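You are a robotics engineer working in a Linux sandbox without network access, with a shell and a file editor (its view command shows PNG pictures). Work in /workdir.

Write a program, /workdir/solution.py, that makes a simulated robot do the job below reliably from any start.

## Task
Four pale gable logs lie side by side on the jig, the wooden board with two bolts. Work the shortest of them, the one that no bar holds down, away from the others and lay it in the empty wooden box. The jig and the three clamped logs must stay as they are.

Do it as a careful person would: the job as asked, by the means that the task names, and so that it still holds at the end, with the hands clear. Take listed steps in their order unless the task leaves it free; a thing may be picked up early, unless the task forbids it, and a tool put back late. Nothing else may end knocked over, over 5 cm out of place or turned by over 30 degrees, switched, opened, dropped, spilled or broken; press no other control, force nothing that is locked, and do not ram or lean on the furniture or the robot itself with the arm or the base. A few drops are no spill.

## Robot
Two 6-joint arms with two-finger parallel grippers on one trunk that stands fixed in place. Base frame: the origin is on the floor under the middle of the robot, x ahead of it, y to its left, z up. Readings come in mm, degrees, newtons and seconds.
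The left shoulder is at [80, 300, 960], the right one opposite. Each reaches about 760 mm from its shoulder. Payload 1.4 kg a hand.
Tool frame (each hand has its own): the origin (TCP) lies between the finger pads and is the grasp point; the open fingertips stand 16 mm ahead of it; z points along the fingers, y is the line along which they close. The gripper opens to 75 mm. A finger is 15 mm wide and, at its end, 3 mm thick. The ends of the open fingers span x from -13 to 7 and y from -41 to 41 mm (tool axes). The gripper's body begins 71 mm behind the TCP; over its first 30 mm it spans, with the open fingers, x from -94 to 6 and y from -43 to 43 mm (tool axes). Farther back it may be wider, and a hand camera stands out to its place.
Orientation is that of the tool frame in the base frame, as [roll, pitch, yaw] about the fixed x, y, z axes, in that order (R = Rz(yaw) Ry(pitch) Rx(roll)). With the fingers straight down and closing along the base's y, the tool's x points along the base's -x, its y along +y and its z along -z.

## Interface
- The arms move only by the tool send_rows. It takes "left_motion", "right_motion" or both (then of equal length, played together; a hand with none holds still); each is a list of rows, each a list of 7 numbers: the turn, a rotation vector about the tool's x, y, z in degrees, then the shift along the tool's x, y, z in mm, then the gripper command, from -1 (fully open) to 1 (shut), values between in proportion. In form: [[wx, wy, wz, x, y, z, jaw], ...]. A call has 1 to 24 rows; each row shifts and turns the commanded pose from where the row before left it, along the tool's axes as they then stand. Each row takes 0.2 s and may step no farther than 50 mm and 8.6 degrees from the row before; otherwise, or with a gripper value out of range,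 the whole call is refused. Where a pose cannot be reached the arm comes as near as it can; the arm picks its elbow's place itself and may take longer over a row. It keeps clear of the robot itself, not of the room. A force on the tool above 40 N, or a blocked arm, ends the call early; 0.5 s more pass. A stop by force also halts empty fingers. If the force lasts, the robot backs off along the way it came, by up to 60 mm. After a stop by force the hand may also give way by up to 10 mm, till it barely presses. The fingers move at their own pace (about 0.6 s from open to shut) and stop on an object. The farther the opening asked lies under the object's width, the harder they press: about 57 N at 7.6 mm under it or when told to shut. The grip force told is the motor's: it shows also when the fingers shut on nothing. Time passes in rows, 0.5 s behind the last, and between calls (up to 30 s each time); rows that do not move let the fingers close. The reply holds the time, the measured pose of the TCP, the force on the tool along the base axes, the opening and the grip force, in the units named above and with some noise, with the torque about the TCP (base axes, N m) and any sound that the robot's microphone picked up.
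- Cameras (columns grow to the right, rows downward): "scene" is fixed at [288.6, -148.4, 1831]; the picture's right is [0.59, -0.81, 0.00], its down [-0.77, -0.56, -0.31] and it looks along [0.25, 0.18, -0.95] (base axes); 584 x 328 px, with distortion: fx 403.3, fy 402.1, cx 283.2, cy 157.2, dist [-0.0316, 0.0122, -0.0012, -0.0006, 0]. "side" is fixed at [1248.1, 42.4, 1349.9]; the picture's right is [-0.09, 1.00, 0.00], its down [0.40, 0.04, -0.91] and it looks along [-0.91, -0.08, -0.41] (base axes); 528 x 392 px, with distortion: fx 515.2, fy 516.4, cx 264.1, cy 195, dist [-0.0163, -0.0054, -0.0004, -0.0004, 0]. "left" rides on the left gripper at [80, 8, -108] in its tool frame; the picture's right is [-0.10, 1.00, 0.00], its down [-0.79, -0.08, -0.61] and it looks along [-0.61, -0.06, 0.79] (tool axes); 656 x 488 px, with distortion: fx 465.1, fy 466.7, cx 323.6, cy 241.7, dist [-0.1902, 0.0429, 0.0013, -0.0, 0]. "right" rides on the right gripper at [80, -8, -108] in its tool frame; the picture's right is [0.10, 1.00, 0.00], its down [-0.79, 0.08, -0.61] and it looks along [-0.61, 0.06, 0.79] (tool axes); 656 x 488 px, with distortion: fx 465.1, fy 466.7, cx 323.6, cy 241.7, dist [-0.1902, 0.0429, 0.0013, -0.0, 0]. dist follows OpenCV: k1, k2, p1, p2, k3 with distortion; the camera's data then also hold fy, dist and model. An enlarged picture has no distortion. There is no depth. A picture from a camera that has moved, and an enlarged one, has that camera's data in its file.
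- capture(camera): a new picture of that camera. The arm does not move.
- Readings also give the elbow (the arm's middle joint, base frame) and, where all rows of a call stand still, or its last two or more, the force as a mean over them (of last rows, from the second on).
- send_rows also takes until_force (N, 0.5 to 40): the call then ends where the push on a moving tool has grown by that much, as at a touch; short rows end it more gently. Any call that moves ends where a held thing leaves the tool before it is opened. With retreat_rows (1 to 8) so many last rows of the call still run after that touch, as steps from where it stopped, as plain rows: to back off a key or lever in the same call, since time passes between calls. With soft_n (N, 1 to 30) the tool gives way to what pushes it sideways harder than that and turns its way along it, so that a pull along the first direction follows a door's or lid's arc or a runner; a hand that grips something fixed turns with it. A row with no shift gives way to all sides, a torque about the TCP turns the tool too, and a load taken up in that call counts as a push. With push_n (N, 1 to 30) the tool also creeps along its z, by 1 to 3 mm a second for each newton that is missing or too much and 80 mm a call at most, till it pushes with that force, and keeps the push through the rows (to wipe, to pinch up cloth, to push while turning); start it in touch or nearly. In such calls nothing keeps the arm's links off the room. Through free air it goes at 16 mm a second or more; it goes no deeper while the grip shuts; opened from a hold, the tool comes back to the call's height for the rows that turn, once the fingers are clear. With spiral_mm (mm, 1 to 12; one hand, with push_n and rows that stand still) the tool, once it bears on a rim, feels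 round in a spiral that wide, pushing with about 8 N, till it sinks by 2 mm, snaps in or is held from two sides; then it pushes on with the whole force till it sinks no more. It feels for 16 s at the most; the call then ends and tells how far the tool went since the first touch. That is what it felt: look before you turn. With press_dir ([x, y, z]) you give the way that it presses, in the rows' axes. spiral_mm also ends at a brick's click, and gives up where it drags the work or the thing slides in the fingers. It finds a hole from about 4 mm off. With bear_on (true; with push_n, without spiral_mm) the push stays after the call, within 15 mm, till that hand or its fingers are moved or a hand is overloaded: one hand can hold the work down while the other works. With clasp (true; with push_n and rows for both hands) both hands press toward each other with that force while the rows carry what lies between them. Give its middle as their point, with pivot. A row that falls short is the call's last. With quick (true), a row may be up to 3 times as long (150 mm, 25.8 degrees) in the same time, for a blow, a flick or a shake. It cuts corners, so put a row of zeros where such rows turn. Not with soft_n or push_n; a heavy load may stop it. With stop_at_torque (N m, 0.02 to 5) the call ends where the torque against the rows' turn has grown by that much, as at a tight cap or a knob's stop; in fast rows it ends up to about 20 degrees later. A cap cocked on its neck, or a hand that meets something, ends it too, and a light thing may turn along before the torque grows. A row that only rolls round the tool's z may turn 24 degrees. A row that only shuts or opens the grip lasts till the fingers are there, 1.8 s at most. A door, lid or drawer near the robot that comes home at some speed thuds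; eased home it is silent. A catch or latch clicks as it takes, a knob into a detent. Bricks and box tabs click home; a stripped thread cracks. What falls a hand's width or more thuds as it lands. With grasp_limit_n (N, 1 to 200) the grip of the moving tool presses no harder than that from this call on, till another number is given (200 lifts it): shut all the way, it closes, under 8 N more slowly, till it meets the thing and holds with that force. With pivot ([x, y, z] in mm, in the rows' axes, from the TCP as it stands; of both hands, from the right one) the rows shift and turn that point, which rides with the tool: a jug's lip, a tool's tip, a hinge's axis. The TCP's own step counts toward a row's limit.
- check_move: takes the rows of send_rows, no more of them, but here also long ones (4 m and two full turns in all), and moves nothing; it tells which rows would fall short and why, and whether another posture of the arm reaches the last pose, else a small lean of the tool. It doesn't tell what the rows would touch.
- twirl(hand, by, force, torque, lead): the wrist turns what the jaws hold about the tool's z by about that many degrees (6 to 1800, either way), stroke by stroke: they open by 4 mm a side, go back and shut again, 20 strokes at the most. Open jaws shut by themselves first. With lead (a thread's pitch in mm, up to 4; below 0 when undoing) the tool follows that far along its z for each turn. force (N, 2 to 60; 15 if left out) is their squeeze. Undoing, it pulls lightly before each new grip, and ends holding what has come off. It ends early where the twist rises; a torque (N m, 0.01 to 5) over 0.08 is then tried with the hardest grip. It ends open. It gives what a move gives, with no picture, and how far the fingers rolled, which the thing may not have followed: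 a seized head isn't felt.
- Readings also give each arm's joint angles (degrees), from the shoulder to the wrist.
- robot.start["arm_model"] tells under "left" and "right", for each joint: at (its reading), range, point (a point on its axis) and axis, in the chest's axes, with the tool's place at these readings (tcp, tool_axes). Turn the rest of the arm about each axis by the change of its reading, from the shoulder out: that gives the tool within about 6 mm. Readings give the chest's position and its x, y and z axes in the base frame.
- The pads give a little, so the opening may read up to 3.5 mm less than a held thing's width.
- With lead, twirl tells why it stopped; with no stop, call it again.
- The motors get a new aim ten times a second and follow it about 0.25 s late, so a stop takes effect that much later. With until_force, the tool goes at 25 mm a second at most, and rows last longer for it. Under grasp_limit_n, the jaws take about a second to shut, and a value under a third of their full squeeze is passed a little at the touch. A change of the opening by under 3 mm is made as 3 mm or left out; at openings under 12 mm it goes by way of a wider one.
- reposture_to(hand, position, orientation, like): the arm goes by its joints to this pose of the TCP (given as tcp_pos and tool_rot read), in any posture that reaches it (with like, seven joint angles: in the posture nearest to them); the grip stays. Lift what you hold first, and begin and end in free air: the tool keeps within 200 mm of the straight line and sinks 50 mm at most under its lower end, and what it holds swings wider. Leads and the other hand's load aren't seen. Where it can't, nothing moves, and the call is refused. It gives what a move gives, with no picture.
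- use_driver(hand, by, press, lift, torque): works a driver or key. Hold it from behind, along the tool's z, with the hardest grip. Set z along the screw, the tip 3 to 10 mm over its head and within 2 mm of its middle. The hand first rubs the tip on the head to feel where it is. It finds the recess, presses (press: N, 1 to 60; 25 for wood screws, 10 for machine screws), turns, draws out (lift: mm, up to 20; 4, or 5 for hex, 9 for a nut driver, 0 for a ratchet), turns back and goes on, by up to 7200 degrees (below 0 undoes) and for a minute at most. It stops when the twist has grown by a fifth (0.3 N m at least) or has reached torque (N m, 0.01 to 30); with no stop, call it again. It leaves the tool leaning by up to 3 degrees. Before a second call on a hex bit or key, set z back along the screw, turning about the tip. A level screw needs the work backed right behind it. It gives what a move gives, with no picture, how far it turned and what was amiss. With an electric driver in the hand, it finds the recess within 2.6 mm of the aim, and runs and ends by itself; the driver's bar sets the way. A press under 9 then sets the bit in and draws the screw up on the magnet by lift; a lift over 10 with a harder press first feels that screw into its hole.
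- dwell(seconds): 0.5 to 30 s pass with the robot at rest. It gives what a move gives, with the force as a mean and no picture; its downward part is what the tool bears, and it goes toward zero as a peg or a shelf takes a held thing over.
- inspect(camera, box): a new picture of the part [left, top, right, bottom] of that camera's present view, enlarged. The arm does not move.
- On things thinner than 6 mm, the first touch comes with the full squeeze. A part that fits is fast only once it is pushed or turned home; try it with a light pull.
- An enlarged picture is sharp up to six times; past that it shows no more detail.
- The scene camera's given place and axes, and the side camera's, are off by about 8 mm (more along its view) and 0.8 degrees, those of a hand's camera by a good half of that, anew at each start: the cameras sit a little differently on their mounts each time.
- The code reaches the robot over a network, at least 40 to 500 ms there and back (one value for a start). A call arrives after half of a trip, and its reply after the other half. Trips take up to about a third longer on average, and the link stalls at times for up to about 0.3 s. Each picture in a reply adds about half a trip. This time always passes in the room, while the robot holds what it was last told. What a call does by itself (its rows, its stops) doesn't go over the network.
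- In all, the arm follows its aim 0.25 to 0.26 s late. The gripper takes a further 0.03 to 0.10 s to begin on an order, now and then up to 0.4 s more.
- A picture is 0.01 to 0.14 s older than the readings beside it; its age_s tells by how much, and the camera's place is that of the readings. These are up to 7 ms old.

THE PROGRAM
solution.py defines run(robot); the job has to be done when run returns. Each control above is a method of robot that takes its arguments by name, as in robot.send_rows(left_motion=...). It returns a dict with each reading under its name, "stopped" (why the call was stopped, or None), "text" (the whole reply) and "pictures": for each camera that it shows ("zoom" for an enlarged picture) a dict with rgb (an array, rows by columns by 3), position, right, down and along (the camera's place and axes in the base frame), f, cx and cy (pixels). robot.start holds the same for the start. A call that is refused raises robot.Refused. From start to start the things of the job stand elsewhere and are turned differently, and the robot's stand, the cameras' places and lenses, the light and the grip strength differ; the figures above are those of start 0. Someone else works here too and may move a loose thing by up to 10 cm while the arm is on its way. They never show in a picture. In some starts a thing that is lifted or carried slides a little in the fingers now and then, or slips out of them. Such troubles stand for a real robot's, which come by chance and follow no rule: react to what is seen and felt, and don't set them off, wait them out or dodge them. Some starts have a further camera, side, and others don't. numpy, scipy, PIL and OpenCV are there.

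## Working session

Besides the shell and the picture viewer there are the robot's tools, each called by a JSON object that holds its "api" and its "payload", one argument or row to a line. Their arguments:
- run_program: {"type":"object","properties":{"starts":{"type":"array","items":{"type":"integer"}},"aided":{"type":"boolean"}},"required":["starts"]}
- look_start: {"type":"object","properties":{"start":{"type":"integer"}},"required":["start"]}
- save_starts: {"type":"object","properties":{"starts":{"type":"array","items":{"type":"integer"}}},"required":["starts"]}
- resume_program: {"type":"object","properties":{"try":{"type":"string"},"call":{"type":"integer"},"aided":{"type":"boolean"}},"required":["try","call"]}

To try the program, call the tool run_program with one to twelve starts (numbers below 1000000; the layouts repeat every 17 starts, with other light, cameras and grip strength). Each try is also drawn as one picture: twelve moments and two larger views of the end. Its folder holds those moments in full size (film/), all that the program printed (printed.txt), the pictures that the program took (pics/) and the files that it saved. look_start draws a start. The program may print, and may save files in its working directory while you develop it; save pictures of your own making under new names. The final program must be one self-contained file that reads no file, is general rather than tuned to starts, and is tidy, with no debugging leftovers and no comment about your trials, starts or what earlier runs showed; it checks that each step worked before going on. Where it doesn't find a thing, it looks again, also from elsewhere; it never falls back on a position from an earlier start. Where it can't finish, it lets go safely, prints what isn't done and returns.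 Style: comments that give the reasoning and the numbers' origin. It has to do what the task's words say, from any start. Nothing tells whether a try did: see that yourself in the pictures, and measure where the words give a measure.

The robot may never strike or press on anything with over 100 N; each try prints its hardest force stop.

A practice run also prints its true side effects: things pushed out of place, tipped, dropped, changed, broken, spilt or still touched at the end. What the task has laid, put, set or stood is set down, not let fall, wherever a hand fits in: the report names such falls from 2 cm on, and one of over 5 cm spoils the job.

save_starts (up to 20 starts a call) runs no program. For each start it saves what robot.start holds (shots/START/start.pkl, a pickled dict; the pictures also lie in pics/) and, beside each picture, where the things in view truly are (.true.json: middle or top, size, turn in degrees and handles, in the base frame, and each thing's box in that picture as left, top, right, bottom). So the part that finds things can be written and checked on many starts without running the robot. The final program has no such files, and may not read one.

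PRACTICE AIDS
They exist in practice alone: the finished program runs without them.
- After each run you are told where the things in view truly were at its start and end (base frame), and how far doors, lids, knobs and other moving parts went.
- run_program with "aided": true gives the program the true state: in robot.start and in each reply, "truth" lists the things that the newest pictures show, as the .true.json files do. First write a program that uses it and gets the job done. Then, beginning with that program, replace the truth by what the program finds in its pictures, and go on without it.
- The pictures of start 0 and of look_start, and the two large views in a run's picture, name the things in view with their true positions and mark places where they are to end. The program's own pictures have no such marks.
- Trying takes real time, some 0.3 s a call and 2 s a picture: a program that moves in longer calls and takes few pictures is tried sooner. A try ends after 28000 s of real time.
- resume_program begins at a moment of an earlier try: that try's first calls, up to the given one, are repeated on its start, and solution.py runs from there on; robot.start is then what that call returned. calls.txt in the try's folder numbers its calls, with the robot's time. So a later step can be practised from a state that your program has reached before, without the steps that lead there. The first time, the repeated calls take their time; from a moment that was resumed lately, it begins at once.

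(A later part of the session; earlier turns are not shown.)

```bash
cd /workdir && grep -v "fit#\|sight" runs/009_start7/log.txt | cut -c1-200 | head -90
```

```text
clear_hands t=1
    l move to [399.1 297.6 925.3] err [-1.4 -0.1 -2. ] [-0.1  0.5 -0. ] q [ 0.3 25.1 86.7 68.2 89.6 -0.3] lead [-0.  -0.8 -0.5  0.3  0.1 -0. ] w 75.0 
    l move to [310. 370. 990.] err [-0.3  1.5  1. ] [-0.  -0.   0.1] q [-15.7  -2.3 103.5  68.9  89.   -5.5] lead [ 0.1 -0.6  0.5 -0.6 -0.3 -0.1] w 75.0 
    r move to [ 399.  -303.9  924.5] err [-1.2 -0.2 -2.2] [-0.1  0.4 -0. ] q [-0.3 25.1 87.  67.9 90.7 -0.3] lead [-0.  -0.8 -0.6  0.4 -0.1 -0. ] w 75.0 
    r move to [ 310. -370.  990.] err [ 0.1  0.  -0.2] [-0.  -0.2  0.3] q [-15.3  -2.6 104.   68.4  89.   -5.6] lead [-0.3 -0.3  0.  -0.  -0.3  0. ] w 75.0 
  log_in#6 scene r=70 score 0.76 LOG [580.8 212.5 886.9] [  4.   -2.3 -59.4]
SURVEY jig [663.2 271.8 886.4] [ 0.  -4.5  0.4] box [623.5 -67.3 870. ] [ 0.   0.  -0.7] log [580.3 212.5 886.9] [  4.   -2.3 -59.4] in jig [-83.1 -58.7   7. ] [  0.1  -0.  -59.7] front [477.   0. 870
PLAN None
drag t=8
DRAG left [15.1  0.  22.4] [180.  34. 180.] [  0.7 -56.   -0. ]
    l open_to 0 [309.  371.5 990.2] w 0.0
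    l move to [554.5 242.7 982.1] err [-0.6 -0.1  7.7] [-0.  -0.9  0.1] q [  1.2  34.4  60.7  59.9  61.9 -53.1] lead [ 0.1  0.3  0.3 -0.4 -0.5 -0.4] w 0.0 
    l move to [570.4 222.8 948.4] err [ 0.6 -1.1  0. ] [-0.   0.  -0.1] q [  2.   36.6  65.8  49.1  60.2 -51.9] lead [ 0.1  0.4  0.6 -0.4 -0.4  0.3] w 0.0 
    l move to [580.  210.3 927.7] err [-1.2  0.4 -0.6] [0.2 0.2 0. ] q [  3.4  38.9  66.7  45.4  61.1 -50.3] lead [ 0.2  0.7  0.5 -0.6  0.2  0.4] w 0.0 
    l move to [586.5 200.1 914.5] err [-0.3  0.8 -0.5] [-0.1 -0.   0.3] q [  4.4  41.1  66.2  43.2  61.2 -49.9] lead [ 0.4  0.9 -0.7 -0.2  0.3  0.2] w 0.0 
    l move to [586.5 200.1 910.5] err [ 0.   0.8 -0. ] [0.  0.2 0.1] q [  4.5  41.5  66.2  43.   61.3 -50.1] lead [ 0.4  1.3  1.   0.1  0.6 -0.3] w 0.0 8
    l move to [586.5 200.1 910.5] err [-0.6  1.1 -0.1] [ 0.5 -0.1  0.1] q [  4.6  41.1  67.1  42.4  61.8 -50.1] lead [ 0.4  1.   1.   1.9  1.  -0.2] w 0.0 22
    l move to [587.4 128.1 910.4] err [ -8.4  10.6 -15.3] [2.6 2.8 1.3] q [ 12.6  44.3  64.1  42.1  67.7 -42.2] lead [ 0.6  1.7 -0.2 -0.2 -0.8  0.4] w 0.0 22
    l move to [579.1 138.7 930.1] err [-0.7 -3.2  3.5] [-0.6 -0.2 -0.1] q [ 12.8  43.8  56.4  49.8  67.3 -41.9] lead [ 0.3  1.  -0.3  0.5 -0.2  0.1] w 0.0 
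clear_hands t=11
    l move to [310. 370. 990.] err [-0.4  0.2 -0.1] [ 0.2 -0.2 -0.3] q [-18.3  -3.8 103.1  67.7  85.4  -9. ] lead [-0.3 -0.3 -0.1  0.6  0.2  0.6] w 0.0 
    l open_to 75.0 [307.9 370.1 989.5] w 74.8
  log_in#16 scene r=70 score 0.81 LOG [579.8 207.8 886.7] [ -4.    2.3 119.6]
SURVEY jig [663.5 271.4 886.4] [-0.  -4.5  0.4] box [623.7 -67.5 870. ] [ 0.   0.  -0.7] log [579.2 207.8 886.8] [ -4.    2.3 119.6] in jig [-84.4 -63.    7. ] [ -0.1   0.1 119.3] front [477.   0. 870
PLAN None
drag t=13
DRAG left [-15.1   0.   22.4] [180.  34.  -0.] [  4.6 -55.8   0.4]
    l open_to 0 [307.7 370.2 989.4] w 0.0
    l move to [554.  238.4 982. ] err [-1.3 -0.2  8.8] [ 0.  -0.8  0. ] q [ -0.1  32.5  62.8  57.3  58.6 -55.8] lead [ 0.2  0.3  0.5 -0.7 -0.4 -0.3] w 0.0 
    l move to [569.9 218.7 948.3] err [-0.7  1.3 -0.5] [ 0.2 -0.5  0. ] q [  2.2  35.8  67.2  48.6  60.  -53.6] lead [ 0.3  1.3 -0.9  0.5  0.2  0.5] w 0.0 
    l move to [578.8 205.5 928. ] err [-1.6 -0.6 -2.7] [ 0.2  0.2 -0. ] q [  4.1  39.1  66.8  45.8  61.  -51.6] lead [ 0.1  1.3 -1.3 -0.   0.2  0.5] w 0.0 
    l move to [585.2 195.8 915. ] err [-0.9  1.2 -2.7] [0.2 0.3 0.2] q [  5.   41.6  65.6  44.2  61.5 -50.7] lead [ 0.3  0.9 -0.8 -0.4  0.1  0.4] w 0.0 
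    l move to [585.2 195.8 911. ] err [-1.1  0.7  0.7] [ 0.1 -0.1  0.1] q [  5.   41.1  66.7  43.1  61.3 -50.7] lead [ 0.4  0.2  0.2  0.6 -0.   0.5] w 0.0 8
    l move to [585.2 195.8 911. ] err [-1.3  0.9 -1. ] [0.1 0.  0.2] q [  5.   41.2  66.8  43.   61.5 -50.6] lead [0.4 2.3 0.  2.8 0.7 0.5] w 0.0 22
    l move to [591.  124.1 911.4] err [ -6.7   9.1 -16. ] [2.1 2.5 1.2] q [ 13.   46.   61.1  43.2  67.2 -42.8] lead [ 0.7  1.8 -0.5  0.6 -0.4  0.5] w 0.0 22
    l move to [584.4 133.2 930.4] err [-1.4 -1.6  1.1] [-0.4 -0.1 -0. ] q [ 13.1  45.5  53.9  50.6  66.9 -42.5] lead [ 0.3  1.3 -1.4  1.2 -0.1  0.2] w 0.0 
clear_hands t=15
    l move to [310. 370. 990.] err [-1.   1.1 -2.4] [ 0.1 -0.1  0.3] q [-18.6  -3.8 103.6  67.2  85.3  -8.7] lead [ 0.  -0.4 -0.6  1.1  0.2  0.3] w 0.0 
    l open_to 75.0 [308.9 371.2 987.5] w 75.0
  log_in#26 scene r=70 score 0.75 LOG [568.8 197.6 885.7] [ -5.8   4.5 131.7]
SURVEY jig [663.4 271.3 886.4] [ 0.  -4.5  0.5] box [623.7 -67.4 870. ] [ 0.   0.  -0.7] log [567.6 197.9 884.9] [ -5.7   8.5 131.7] in jig [-96.2 -72.6   6.1] [ -2.3   5.6 131.6] front [477.   0. 870
  dest left 18.4
PLAN ('left', np.int64(1), '[-22.9   0.    9.9] [180.  34. 180.]', '[540.  56. 877.] [0. 0. 0.]')
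pick t=22
    l open_to 40.0 [308.7 371.1 987.5] w 40.0
    l move to [504.9 255.8 957.2] err [1.3 1.  2.1] [-0.  -0.5 -0.1] q [ -3.   13.7 100.4  27.9  58.9 -43.5] lead [ 0.4  0.6  0.3 -0.1 -0.1 -0.1] w 40.0 
    l move to [528.7 236.2 928.2] err [-1.6 -0.8 -1.7] [-0.   0.1 -0. ] q [  0.5  19.7  99.3  22.9  61.9 -42.3] lead [ 0.3  0.8 -0.9  0.   0.3  0.2] w 40.0 
    l move to [541.3 225.1 909.3] err [-0.4 -0.  -1.7] [0.1 0.1 0.1] q [  2.   23.8  98.2  19.4  62.8 -41.1] lead [ 0.3  0.7 -0.9 -0.1  0.1  0.3] w 40.0 
    l move to [549.3 218.4 897.4] err [ 0.6  1.1 -0.4] [ 0.3 -0.2 -0.1] q [  2.8  26.1  97.6  17.1  63.5 -40.7] lead [ 0.3  0.6 -0.8  0.1  0.2  0.5] w 40.0 
    l move to [552.3 215.8 893. ] err [ 1.   0.9 -0.2] [ 0. -0. -0.] q [  3.1  27.2  96.8  16.7  63.5 -40.3] lead [ 0.4  0.4 -0.4 -0.3  0.2  0.7] w 40.0 
    l open_to 0 [555.5 216.2 894.6] w 18.4
    l move to [555.5 216.2 924.6] err [-0.5 -0.5 -5.9] [0.1 0.5 0.1] q [  3.2  26.   92.4  22.5  63.5 -40.3] lead [ 0.4 -1.1 -0.7  0.9  0.1  0.6] w 18.4 
deliver t=24
    l move to [518.3  55.8 916.5] err [-0.2 -0.5 -1. ] [-0.1 -0.3  0.2] q [ 30.8  33.1  79.   32.7 107.4  24.2] lead [ 0.2  0.8 -0.4  0.5  0.2  0.4] w 18.0 
set_down t=25
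    l move to [517.5  55.9 895.4] err [ 8.4 -1.6 13.6] [-1.2 -2.7  0.6] q [ 30.3  30.7  86.9  21.5 106.9  24.1] lead [-0.1  0.3  0.6  1.3 -0.9  0.1] w 18.0 
    l move to [517.5  55.9 895.4] err [ 8.3 -1.8 11.4] [-1.1 -2.8  0.3] q [ 30.3  30.8  87.4  20.8 106.7  23.6] lead [ 0.1  1.4  0.4  3.  -1.  -0. ] w 18.0 
    l move to [517.5  55.9 895.4] err [ 8.2 -2.6 10.9] [-1.2 -2.8  0.3] q [ 30.3  30.8  87.5  20.6 106.7  23.8] lead [ 0.2  2.   0.2  3.2 -1.   0.3] w 18.0 
    l move to [517.5  55.9 895.4] err [ 8.8 -3.2 11.4] [-1.  -2.4  0.3] q [ 30.3  31.3  86.4  21.7 106.7  23.8] lead [ 0.3  1.5  0.5  2.1 -1.   0.3] w 18.0 
    l move to [517.5  55.9 895.4] err [ 8.2 -4.7 10.8] [-1.1 -2.5  0.3] q [ 30.5  31.3  86.6  21.4 106.7  24. ] lead [ 0.3  1.5  1.2  2.4 -1.   0.2] w 18.0 
    l move to [517.5  55.9 885.4] err [ 5.5 -3.9  6.3] [-1.  -1.9  0.2] q [ 30.5  32.   88.5  19.4 106.6  24.1] lead [ 0.2  2.2  1.3  3.9 -1.2 -0.1] w 18.0 14
!! open_to the left arm was stopped: stopped in row 1 (left hand): the force on the tool passed its limit at 40 N (the readings are from after the stop); the commanded pose is now the measured one
!! set_down the left arm was stopped: stopped in row 1 (left hand): the force on the tool passed its limit at 40 N (the readings are from after the stop); the commanded pose is now the measured one
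!! deliver the left arm was stopped: stopped in row 1 (left hand): the force on the tool passed its limit at 40 N (the readings are from after the stop); the commanded pose is now the measured one
clear_hands t=25
    l move to [521.1  53.  925.1] err [-2.7  1.7 -8.2] [ 0.8  1.3 -0.1] q [ 30.5  31.3  82.5  28.8 106.2  24.1] lead [-0.1 -1.4 -0.3 -0.4 -0.  -0. ] w 36.0 
    l move to [310. 370. 990.] err [-0.7 -0.4  4.3] [ 0.2  0.7 -0.1] q [-17.9  -3.3 101.2  69.7  86.2  -8.7] lead [-0.6 -1.1  1.2 -1.2 -0.9 -0.5] w 36.0 
    l open_to 75.0 [309.2 369.8 994.3] w 75.0
  log_in#38 scene r=70 score 0.89 LOG [550.   58.2 877. ] [-0. -0.  0.]
SURVEY jig [663.3 271.2 886.4] [ 0.  -4.5  0.4] box [623.7 -67.4 870. ] [ 0.   0.  -0.7] log [550.   58.2 877. ] [0. 0. 0.] in jig [-115.3 -212.2   -0.4] [-0.   4.5 -0.4] front [477.   0. 870.] [0. 0.
  dest left 18.4
  dest right 20.0
PLAN ('left', np.int64(0), '[-24.    0.    9.5] [180.  38. 180.]', '[540.  56. 877.] [0. 0. 0.]')
pick t=32
    l open_to 40.0 [308.4 369.2 995.1] w 40.0
    l move to [470.6  58.2 957.4] err [-0.6 -2.3 -0.8] [-0.1  0.6 -0.2] q [ 34.3  20.6  89.2  33.3 109.9  26.8] lead [ 0.1 -0.1  1.1 -1.5  0.6  0. ] w 40.0 
    l move to [496.5  58.2 924.3] err [-3.   0.4 -2.1] [ 0.1  0.7 -0.3] q [ 32.6  27.5  87.1  29.7 107.2  26.6] lead [-0.2  0.6 -0.6 -1.1  0.1  0.2] w 40.0 
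    l move to [512.5  58.2 903.8] err [ 0.4  1.4 -0.9] [0.3 0.3 0.2] q [ 31.1  31.7  85.1  27.  107.2  25.7] lead [-0.1  0.3 -0.2 -1.2  0.1 -0.2] w 40.0 
    l move to [522.3  58.2 891.2] err [-0.2 -0.7 -1.8] [-0.1  0.4 -0. ] q [ 30.4  34.3  84.4  24.8 106.4  25.3] lead [-0.3  0.2  0.1 -1.  -0.1 -0.4] w 40.0 
    l move to [526.   58.2 886.5] err [-2.1  1.4 -1. ] [0.3 0.5 0. ] q [ 30.1  34.9  84.3  24.5 106.5  25. ] lead [-0.2  0.6  0.  -1.3  0.4 -0.4] w 40.0 
    l open_to 0 [524.7  58.8 885.7] w 18.4
    l move to [524.7  58.8 915.7] err [-3.1  2.9 -7.8] [0.9 1.6 0.1] q [ 30.   34.3  79.3  31.8 106.4  24.9] lead [-0.1 -1.5  0.  -0.9  0.5 -0.3] w 18.4 
deliver t=34
    l move to [516.1  55.9 913.1] err [-2.6  0.5 -2.1] [ 0.3  0.9 -0.4] q [ 30.2  35.7  74.8  38.2 104.3  26.1] lead [ 0.2  0.5 -0.3 -0.3  0.1  0.6] w 18.4 
set_down t=35
    l move to [515.1  56.  895.8] err [-2.3  1.3 -6.5] [0.1 1.3 0.2] q [ 30.8  33.3  85.4  26.  106.3  26.4] lead [ 0.4 -1.3  0.5 -1.1  0.7  0.2] w 18.4 
    l move to [515.1  56.  895.8] err [-2.3  1.2 -4.5] [0.5 0.7 0.1] q [ 31.   32.9  85.8  25.7 106.8  26. ] lead [ 0.3 -1.5  0.3 -1.1  0.6 -0.2] w 18.4 
    l move to [515.1  56.  885.8] err [-2.   1.3 -1. ] [0.6 0.6 0.1] q [ 31.   33.4  86.6  24.3 106.9  26. ] lead [ 0.2  1.2  1.3 -0.2  0.  -0.2] w 18.4 14
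    l open_to 36.0 [514.6  57.6 886.8] w 36.4
    l move to [514.6  57.6 926.8] err [-7.3  3.  -7.7] [-0.9 -1.5 -0.2] q [ 31.   28.5  87.2  26.5 107.1  26.1] lead [ 0.2  2.1 -7.1  6.1 -0.2 -0.4] w 36.4 
```

```bash
cd /workdir && ls && ls dev src && wc -l src/*.py && cat src/10_head.py src/20_things.py
```

```text
dev
pics
runs
shots
solution.py
src
start0
dev:
base.py
build.sh
kin.py
m1.png
m2.png
mont.py
mount.pkl
patch.py
solution_v1.py
sum.py
t1.py
t10.py
t11.py
t2.py
t3.py
t4.py
t5.py
t6.py
t7.py
t8.py
t9.py
vt.py

src:
10_head.py
20_things.py
30_vision.py
35_hand.py
40_arm.py
50_bench.py
60_eyes.py
70_job.py
   77 src/10_head.py
   95 src/20_things.py
  228 src/30_vision.py
   51 src/35_hand.py
  152 src/40_arm.py
  168 src/50_bench.py
  166 src/60_eyes.py
  177 src/70_job.py
 1114 total
import itertools

import cv2
import numpy as np
from scipy.ndimage import map_coordinates
from scipy.spatial.transform import Rotation

UP = np.array([0.0, 0.0, 1.0])
RNG = np.random.default_rng(0)


# --------------------------------------------------------------------------- poses
# A pose is a 4 x 4 matrix; most helpers also take stacks of them.

def turn(rotvec):
    v = np.asarray(rotvec, float)
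    return Rotation.from_rotvec(v.reshape(-1, 3)).as_matrix().reshape(v.shape[:-1] + (3, 3))


def rotvec_of(R):
    return Rotation.from_matrix(R.reshape(-1, 3, 3)).as_rotvec().reshape(R.shape[:-1])


def pose(p=(0, 0, 0), R=np.eye(3)):
    p = np.asarray(p, float)
    T = np.zeros(np.broadcast_shapes(p.shape[:-1], R.shape[:-2]) + (4, 4))
    T[..., :3, :3], T[..., :3, 3], T[..., 3, 3] = R, p, 1
    return T


def about(axis, degrees):
    """Turn about axis 0, 1 or 2."""
    return turn(np.radians(degrees)[..., None] * np.eye(3)[axis])


def flat(p, yaw):
    return pose(p, about(2, yaw))


def inv(T):
    return np.linalg.inv(T)


def apply(T, points):
    """Points (n, 3) under a pose, or under each pose of a stack."""
    return np.asarray(points) @ np.swapaxes(T[..., :3, :3], -1, -2) + T[..., None, :3, 3]


def shifted(T, d):
    return pose(d) @ T


def yaw_of(T):
    return np.degrees(np.arctan2(T[..., 1, 0], T[..., 0, 0]))


def distance(A, B):
    return np.linalg.norm(A[..., :3, 3] - B[..., :3, 3], axis=-1)


def between(A, B, step, degrees):
    """Poses on the straight way from A (left out) to B, at most a step and so many degrees apart."""
    w = rotvec_of(B[:3, :3] @ A[:3, :3].T)
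    count = int(max(distance(A, B) / step, np.degrees(np.linalg.norm(w)) / degrees)) + 1
    part = np.arange(1, count + 1)[:, None] / count
    return pose(A[:3, 3] + part * (B - A)[:3, 3], turn(part * w) @ A[:3, :3])


def pointing(heading, lean):
    """Tool axes with the fingers down, leaning toward the heading and closing across it."""
    return about(2, heading) @ about(1, 180 - np.asarray(lean))


def grid(*axes):
    return np.stack([a.ravel() for a in np.meshgrid(*axes, indexing="ij")], -1)


# --------------------------------------------------------------------------- the things
CORNERS = grid([-1, 1], [-1, 1], [-1, 1])
EDGES = np.array([(a, b) for a, b in itertools.combinations(CORNERS, 2) if np.sum(a != b) == 1])


def along_edges(edges, step):
    """Points a step apart on the edges, and the direction of the edge at each."""
    at, along = [], []
    for a, b in edges:
        length = np.linalg.norm(b - a)
        steps = np.arange(1.0, length - 0.9, step)
        at.append(a + steps[:, None] * (b - a) / length)
        along.append(np.tile((b - a) / length, (len(steps), 1)))
    return np.concatenate(at), np.concatenate(along)


class Shape:
    """A thing made of blocks (pose, size). Its edges are those of the blocks in outline."""

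    def __init__(self, blocks, outline=None):
        self.into = inv(np.array([T for T, _ in blocks]))
        self.half = np.array([size for _, size in blocks], float)[:, None] / 2
        self.size = blocks[0][1]
        upper = EDGES[(EDGES[..., 2] > 0).all(1)]
        self.edges = np.concatenate([apply(T, (EDGES if size[2] else upper) * size / 2)
                                     for T, size in outline or blocks])
        # The upper edges show from any camera above, so one set of them serves a whole search.
        self.upper = np.concatenate([apply(T, upper * size / 2) for T, size in outline or blocks])
        at, along = along_edges(self.upper, 1)
        shows = np.nonzero(~self.hides(np.eye(4), 1000 * UP, at))[0]
        chosen = shows[np.linspace(0, len(shows) - 1, 48).astype(int)]
        self.top = at[chosen], along[chosen]
        # Points well inside the first block, and points just beside it, for comparing colours.
        T, size = (outline or blocks)[0]
        self.inside = apply(T, grid([-0.3, 0, 0.3], [-0.22, 0.22], [0.5]) * size)
        self.beside = apply(T, np.delete(grid([-1, 0, 1], [-1, 0, 1], [0]), 4, 0) * (size / 2 + 14))

    def gap(self, T, points, sideways=False):
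        """Distance of the points from the thing standing at T; negative inside it.
        Sideways, a block whose top lies lower than the point does not count."""
        least = np.inf
        for into, half in zip(self.into @ inv(T), self.half):
            local = into[:3, :3] @ points.reshape(-1, 3).T + into[:3, 3:]
            d = np.abs(local) - half.T
            d = np.sqrt((np.maximum(d, 0) ** 2).sum(0)) + np.minimum(d.max(0), 0)
            least = np.minimum(least, np.where(sideways & (local[2] > half[0, 2]), np.inf, d))
        return least.reshape(points.shape[:-1])

    def cast(self, T, starts, ends, shrink=0.0):
        """At what part of its length each ray first meets the thing (slab test on each block)."""
        into = self.into @ inv(T)
        start = apply(into, starts)
        ray = apply(into, ends) - start + 1e-9
        a, b = (shrink - self.half - start) / ray, (self.half - shrink - start) / ray
        enter, leave = np.minimum(a, b).max(-1), np.maximum(a, b).min(-1)
        return np.where((enter < leave) & (leave > 0), enter, np.inf).min(0)

    def hides(self, T, eye, points):
        """Which points lie behind the thing. Shrunk a little, a block leaves its own edges in sight."""
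        return self.cast(T, [eye], points, 0.3) < 1


def block(x, y, z, yaw, *size):
    return flat([x, y, z], yaw), np.array(size, float)


# The sizes below (mm) are those of the parts themselves, measured by fitting blocks to enlarged
# pictures of them. Where the parts stand is found anew each time.
BENCH_Z = 870.0

# The loose log, along its x: on its broad side, and on its narrow side as a fall may leave it.
LOGS = [Shape([block(0, 0, 0, 0, 106.7, 18.8, 14)]), Shape([block(0, 0, 0, 0, 106.7, 14, 18.8)])]

# The jig, from the middle of the board's top; x runs across the board, away from the loose log.
JIG_PARTS = [
    block(-65.7, -49.2, 7, -59.8, 177, 19.3, 14),   # the three clamped logs
    block(-48.8, -39.4, 7, -59.8, 248, 19.4, 14),
    block(-32.0, -29.4, 7, -59.8, 318, 19.5, 14),
    block(-7.7, -32.7, 20.2, -32.7, 171, 27, 12.2),  # hold-down bar
    block(49.5, -69.4, 7, -120.3, 70, 24, 14),       # heel blocks
    block(-3.6, -159.2, 7, -60, 36, 21, 14),
]
JIG_BOLTS = [block(-5, -35, 38, 0, 20, 26, 32), block(-16.7, -134, 27, 0, 6, 6, 54)]
# Of the board only the upper edges show clearly, so its outline has no thickness.
JIG = Shape([block(0.7, 0, -4.5, -0.3, 185, 356, 9)] + JIG_PARTS + JIG_BOLTS,
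            [block(0.7, 0, 0, -0.3, 185, 356, 0)] + JIG_PARTS)
JIG_REST = pose([0, 0, 16.4], about(1, -4.5))  # a runner under its far half tilts the board
LOG_IN_ROW = flat([-82.2, -58.8, 7], -59.8)    # the shortest log, flush beside the clamped ones

# The box, from the middle of its underside: walls of 7, a floor of 5.
BOX_INSIDE = np.array([225.5, 126.0])
BOX = Shape([block(0, 0, 2.5, 0, 240, 140, 5)]
            + [block(s * 116.4, 0, 30, 0, 7.2, 140, 60) for s in (-1, 1)]
            + [block(0, s * 66.5, 30, 0, 240, 7, 60) for s in (-1, 1)],
            [block(0, 0, 30, 0, 240, 140, 60), block(0, 0, 32.5, 0, *BOX_INSIDE, 55)])
```

```bash
cd /workdir && cat src/30_vision.py src/35_hand.py
```

```text
# --------------------------------------------------------------------------- seeing
BINS = 12  # edge directions, 15 degrees apart


def edge_kernel(angle):
    """Answers 1 to a unit step whose normal has this angle; long, so that grain averages out."""
    y, x = np.mgrid[-9:10, -9:10].astype(np.float32)
    across, along = x * np.cos(angle) + y * np.sin(angle), y * np.cos(angle) - x * np.sin(angle)
    k = across * np.exp(-across ** 2 / 2 - along ** 2 / (2 * 3.2 ** 2))
    return (2 * k / np.abs(k).sum()).astype(np.float32)


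KERNELS = [edge_kernel(np.pi * b / BINS) for b in range(BINS)]


class Photo:
    """A picture without distortion, its camera, and the straight edges found in it."""

    def __init__(self, picture):
        rgb = picture["rgb"]
        self.size = np.array(rgb.shape[1::-1])
        self.f, self.centre = picture["f"], np.array([picture["cx"], picture["cy"]])
        axes = np.array([picture[k] for k in ("right", "down", "along")]).T
        self.camera = pose(picture["position"], Rotation.from_matrix(axes).as_matrix())
        self.blind = np.ones(rgb.shape[:2], bool)
        self.blind[3:-3, 3:-3] = False
        if picture.get("dist") is not None:
            def matrix(fy):
                return np.array([[self.f, 0, self.centre[0]], [0, fy, self.centre[1]], [0, 0, 1]])
            maps = cv2.initUndistortRectifyMap(matrix(picture.get("fy", self.f)), np.array(picture["dist"]),
                                               None, matrix(self.f), tuple(self.size), cv2.CV_32FC1)
            rgb = cv2.remap(rgb, *maps, cv2.INTER_CUBIC, borderMode=cv2.BORDER_REPLICATE)
        self.rgb = rgb
        # Logarithms make an edge as strong in a shadow as in the light; the 20 tames dark grain.
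        lifted = rgb.astype(np.float32) + 20
        self.light = np.log(lifted.mean(2))
        self.warmth = np.log(lifted[..., 0] / lifted[..., 2])
        self.wood = cv2.GaussianBlur(self.light + 1.5 * self.warmth, (0, 0), 1)  # pale or warm
        self.find_edges()

    def find_edges(self):
        answers = np.array([np.hypot(cv2.filter2D(self.light, -1, k), cv2.filter2D(self.warmth, -1, k))
                            for k in KERNELS])
        best, strength = answers.argmax(0), answers.max(0)
        # Texture answers to every direction, a straight edge to one only.
        texture = cv2.GaussianBlur(np.sort(answers, 0)[2], (0, 0), 6)
        trust = strength ** 2 / (strength ** 2 + (4 * texture) ** 2 + 0.02 ** 2)
        trust = 2 * trust - 1
        y, x = np.nonzero(trust > 0.25)
        b = best[y, x]
        before, here, after = (answers[(b + d) % BINS, y, x] for d in (-1, 0, 1))
        angle = (b + (after - before) / (4 * here - 2 * before - 2 * after + 1e-9)) * np.pi / BINS
        at, normal = np.c_[x, y], np.c_[np.cos(angle), np.sin(angle)]
        before, after = (self.read(strength, at + d * normal) for d in (-1, 1))
        crest = (here >= before) & (here > after)
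        offset = (after - before) / (4 * here - 2 * before - 2 * after + 1e-9)
        self.edge_at = (at + offset[:, None] * normal)[crest].astype(np.float32)
        self.edge_angle, self.edge_trust = angle[crest], trust[y, x][crest]
        self.index_edges(np.ones(crest.sum(), bool))

    def index_edges(self, use):
        """For each direction and pixel, note the nearest edge point of about that direction."""
        w, h = self.size
        self.nearest = np.zeros((BINS, h, w), np.int32)
        x, y = np.clip(np.rint(self.edge_at), 0, self.size - 1).astype(int).T
        for b in range(BINS):
            off = (self.edge_angle * BINS / np.pi - b + BINS / 2) % BINS - BINS / 2
            ids = np.nonzero(use & (np.abs(off) < 1.0))[0]
            empty = np.ones((h, w), np.uint8)
            empty[y[ids], x[ids]] = 0
            _, labels = cv2.distanceTransformWithLabels(empty, cv2.DIST_L2, 5, labelType=cv2.DIST_LABEL_PIXEL)
            table = np.zeros(labels.max() + 1, np.int32)
            table[labels[y[ids], x[ids]]] = ids
            self.nearest[b] = table[labels]

    def disregard(self, things):
        """Drops the edges that these things account for, so that they can't pass for another's."""
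        cover = np.zeros(self.blind.shape, np.uint8)
        for shape, T in things:
            at, _ = self.samples(shape, T, [t for t in things if t[0] is not shape], 10000, 1.0)
            cover[self.cells(self.project(apply(T, at)))] = 1
        cover = cv2.dilate(cover, cv2.getStructuringElement(cv2.MORPH_ELLIPSE, (5, 5))) > 0
        self.index_edges(~cover[self.cells(self.edge_at)])
        self.blind |= cover

    @staticmethod
    def read(image, at):
        return map_coordinates(image, [at[..., 1], at[..., 0]], order=1, mode="nearest")

    def pixels(self, local):
        return self.centre.astype(local.dtype) + self.f * local[..., :2] / np.maximum(local[..., 2:], 5)

    def project(self, points):
        return self.pixels(apply(inv(self.camera), points))

    def cells(self, at):
        x = np.clip(at[..., 0] + 0.5, 0, self.size[0] - 1).astype(np.int32)
        y = np.clip(at[..., 1] + 0.5, 0, self.size[1] - 1).astype(np.int32)
        return y, x

    def sees(self, points):
        return ~self.blind[self.cells(self.project(points))]

    def samples(self, shape, T, others=(), count=240, apart=3.0):
        """Points on the thing's edges in sight, evenly spread in the picture, and their directions."""
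        at, along = along_edges(shape.edges, 0.5)
        world = apply(T, at)
        seen = self.sees(world) & (apply(inv(self.camera), world)[:, 2] > 20)
        for other, where in [(shape, T), *others]:
            seen &= ~other.hides(where, self.camera[:3, 3], world)
        at, along = at[seen], along[seen]
        if not len(at):
            return at, along
        run = np.cumsum(np.linalg.norm(self.project(apply(T, at + 0.5 * along)) - self.project(world[seen]), axis=1))
        chosen = np.searchsorted(run, np.arange(0, run[-1], max(run[-1] / count, apart)))
        return at[chosen], along[chosen]

    def match(self, samples, poses):
        """For each pose and sample: its place in the camera's frame, the normal of its edge in
        the picture, the way to the nearest like edge, that edge's trust, and whether it shows."""
        M = (inv(self.camera) @ poses).astype(np.float32)
        at, along = (s.astype(np.float32) for s in samples)
        local = apply(M, at)
        here = self.pixels(local)
        ahead = self.pixels(apply(M, at + along)) - here
        angle = np.arctan2(ahead[..., 0], -ahead[..., 1])
        y, x = self.cells(here)
        ids = self.nearest[np.rint(angle * (BINS / np.pi)).astype(np.int32) % BINS, y, x]
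        return local, angle, self.edge_at[ids] - here, self.edge_trust[ids], ~self.blind[y, x]

    def rate(self, samples, poses, tolerance):
        """The share of the samples that lie on an edge, for each pose. Samples that leave the
        view count a third, about what chance gives."""
        shares = []
        for i in range(0, len(poses), 4000):
            _, _, miss, trust, shows = self.match(samples, poses[i:i + 4000])
            near = trust / (1 + ((miss[..., 0] ** 2 + miss[..., 1] ** 2) / tolerance ** 2) ** 2)
            shares.append(np.where(shows, near, 0.3).mean(1))
        return np.concatenate(shares)

    def stands_out(self, shape, poses):
        """0 to 1: how much more like wood the thing's middle looks than what lies around it."""
        inside, beside = (self.wood[self.cells(self.project(apply(poses, points)))]
                          for points in (shape.inside, shape.beside))
        return np.tanh(np.maximum(np.sort(inside)[..., 1] - beside.mean(-1), 0))


def doubt(centre, *sources):
    """Covariance of a small turn about centre and a shift. Each source is a point, the standard
    deviations of turns about it (degrees) and those of shifts (mm), along the base axes."""
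    total = 1e-10 * np.eye(6)
    for point, turns, shifts in sources:
        carry = np.eye(6)
        carry[3:, :3] = np.cross(np.eye(3), centre - point).T
        total += carry @ np.diag(np.r_[np.radians(turns) * np.ones(3), shifts * np.ones(3)] ** 2) @ carry.T
    return total


def nudged(T, twists):
    return pose(T[:3, 3] + twists[..., 3:], turn(twists[..., :3]) @ T[:3, :3])


def pull(photo, samples, T, twists, weight, tolerances):
    """Gauss-Newton steps that draw each guess (a twist of T) onto the nearest edges."""
    for tolerance in tolerances:
        poses = nudged(T, twists)
        local, angle, miss, trust, shows = photo.match(samples, poses)
        nx, ny = np.cos(angle), np.sin(angle)
        depth = np.maximum(local[..., 2], 5)
        slope = np.stack([nx, ny, -(nx * local[..., 0] + ny * local[..., 1]) / depth], -1)
        slope = (slope * (photo.f / depth)[..., None]) @ photo.camera[:3, :3].T
        J = np.concatenate([np.cross(apply(poses, samples[0]) - poses[:, None, :3, 3], slope), slope], -1)
        w = shows * trust / (1 + (miss ** 2).sum(-1) / tolerance ** 2) ** 2 / (tolerance + 1.5) ** 2
        Jw = np.swapaxes(J * w[..., None], 1, 2)
        error = nx * miss[..., 0] + ny * miss[..., 1]
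        twists = twists + np.linalg.solve(Jw @ J + weight, Jw @ error[..., None] - (twists @ weight)[..., None])[..., 0]
    return twists


def fit(photo, shape, T, sources, others=(), tries=20000):
    """The pose near T at which the thing's edges lie best on the picture's, and the share that do."""
    spread = doubt(T[:3, 3], *sources)
    weight = np.linalg.inv(spread)
    few = photo.samples(shape, T, others, 90)
    if len(few[0]) < 12:
        return T, 0.0

    def best(samples, twists, tolerance, count):
        # A guess one standard deviation off must be 0.4 % better to win.
        merit = photo.rate(samples, nudged(T, twists), tolerance) - 0.004 * ((twists @ weight) * twists).sum(1)
        return twists[np.argsort(-merit)[:count]]

    twists = RNG.standard_normal((tries, 6)) @ np.linalg.cholesky(spread).T
    twists[0] = 0
    twists = best(few, twists, 8, 10 + tries // 80)
    twists = best(few, pull(photo, few, T, twists, weight, (12, 10, 8, 6, 5, 4, 3, 3, 2)), 2, 24)
    many = photo.samples(shape, nudged(T, twists[0]), others)
    if len(many[0]) < 12:
        return T, 0.0
    twists = best(many, pull(photo, many, T, twists, weight, (4, 3, 2, 2, 1.5, 1.5)), 1.5, 1)
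    found = nudged(T, twists)
    return found[0], photo.rate(many, found, 2)[0]


def search(photo, shape, poses, tolerance, count):
    """The likeliest few of many poses, each drawn onto the edges within its plane; best first."""
    def merit(T, tolerance):
        return photo.rate(shape.top, T, tolerance) + 0.3 * photo.stands_out(shape, T)

    poses = poses[photo.sees(poses[:, :3, 3])]
    if not len(poses):
        return []
    merits, found = merit(poses, tolerance), []
    for _ in range(4 * count):
        T = poses[merits.argmax()]
        merits[(distance(poses, T) < 20) & (poses[:, :3, 0] @ T[:3, 0] > 0.95)] = -1
        weight = np.linalg.inv(doubt(T[:3, 3], (T[:3, 3], [0.5, 0.5, 4], [8, 8, 6])))
        twist = pull(photo, shape.top, T, np.zeros((1, 6)), weight, tolerance * np.array([1, 1, 0.6, 0.6, 0.4]))
        found.append(nudged(T, twist[0]))
    found = np.array(found)
    found = found[np.argsort(-merit(found, 0.5 * tolerance))]
    return [T for i, T in enumerate(found) if not any(alike(T, other) for other in found[:i])][:count]


def alike(A, B):
    return distance(A, B) < 8 and A[:3, 0] @ B[:3, 0] > 0.99


# --------------------------------------------------------------------------- the hand's shape
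# Outline of one finger as the hand's camera sees it (tool axes, y from the finger's inner face):
# down the far edge of the pad, round the tip and up the outer edge. Measured from pictures.
FINGER_OUTLINE = np.array([[-44.1, 1.5, -30.0], [-7.7, -0.4, 12.2], [4.9, 0.0, 15.3],
                           [7.2, 1.8, 12.2], [7.7, 6.4, -14.8], [8.0, 19.0, -45.7]])
TIP = np.array([4.5, 0.0, 15.5])  # the corner that is lowest when the hand leans outward


def both_fingers(points, width):
    return [(points + [0, width / 2, 0]) * [1, side, 1] for side in (-1, 1)]


class OpenFingers:
    """The open fingers' outline, with the members of a Shape that fit() needs."""

    def __init__(self, width):
        self.edges = np.array([pair for line in both_fingers(FINGER_OUTLINE, width)
                               for pair in zip(line, line[1:])])

    def hides(self, T, eye, points):
        return np.zeros(len(points), bool)


def mask_fingers(photo, tool, width):
    """Marks what the fingers and the gripper's body cover as blind."""
    end = np.r_[FINGER_OUTLINE[1:5], [[-28, 0, -12], [8, 0, -15]]]
    root = np.r_[end[-3:], [[8, 25, -56], [8, 25, -66], [8, 0, -66], [-70, 0, -56], [-70, 25, -56]]]
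    body = grid([10, -70], [-80, 80], [-60, -75])
    cover = np.zeros(photo.blind.shape, np.uint8)
    for part in [*both_fingers(end, width), *both_fingers(root, width), body]:
        cv2.fillConvexPoly(cover, cv2.convexHull(np.int32(photo.project(apply(tool, part)))), 1)
    photo.blind |= cv2.dilate(cover, np.ones((7, 7), np.uint8)) > 0


def fingertips(width):
    """The ends of the fingers, 4 mm up from the tips, where they pass beside a log."""
    return np.concatenate(both_fingers(grid([-8, 6], [0, 4.5], [11.0]), width))


def hand_points(width):
    """Points on the rest of the hand (tool axes): the fingers, which widen toward their roots,
    the body as the data sheet gives it, and the camera, a 24 mm cube on a stalk."""
    finger = [[x, y, z] for z, y, far in ((-8, 6, -25), (-22, 10, -37), (-34, 14, -48), (-46, 19, -60), (-58, 28, -70))
              for x in (far, 8)]
    middle = [[8, 0, z] for z in (-22, -34, -46)]
    body = grid([-98, -45, 10], [-45, -22, 0, 22, 45], [-60, -80, -100])
    camera = grid([74, 98], [-20, 0, 20], [-126, -102])
    stalk = np.linspace([10, 0, -118], [62, 0, -112], 4)
    return np.concatenate([*both_fingers(np.array(finger), width), middle, body, camera, stalk])
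```

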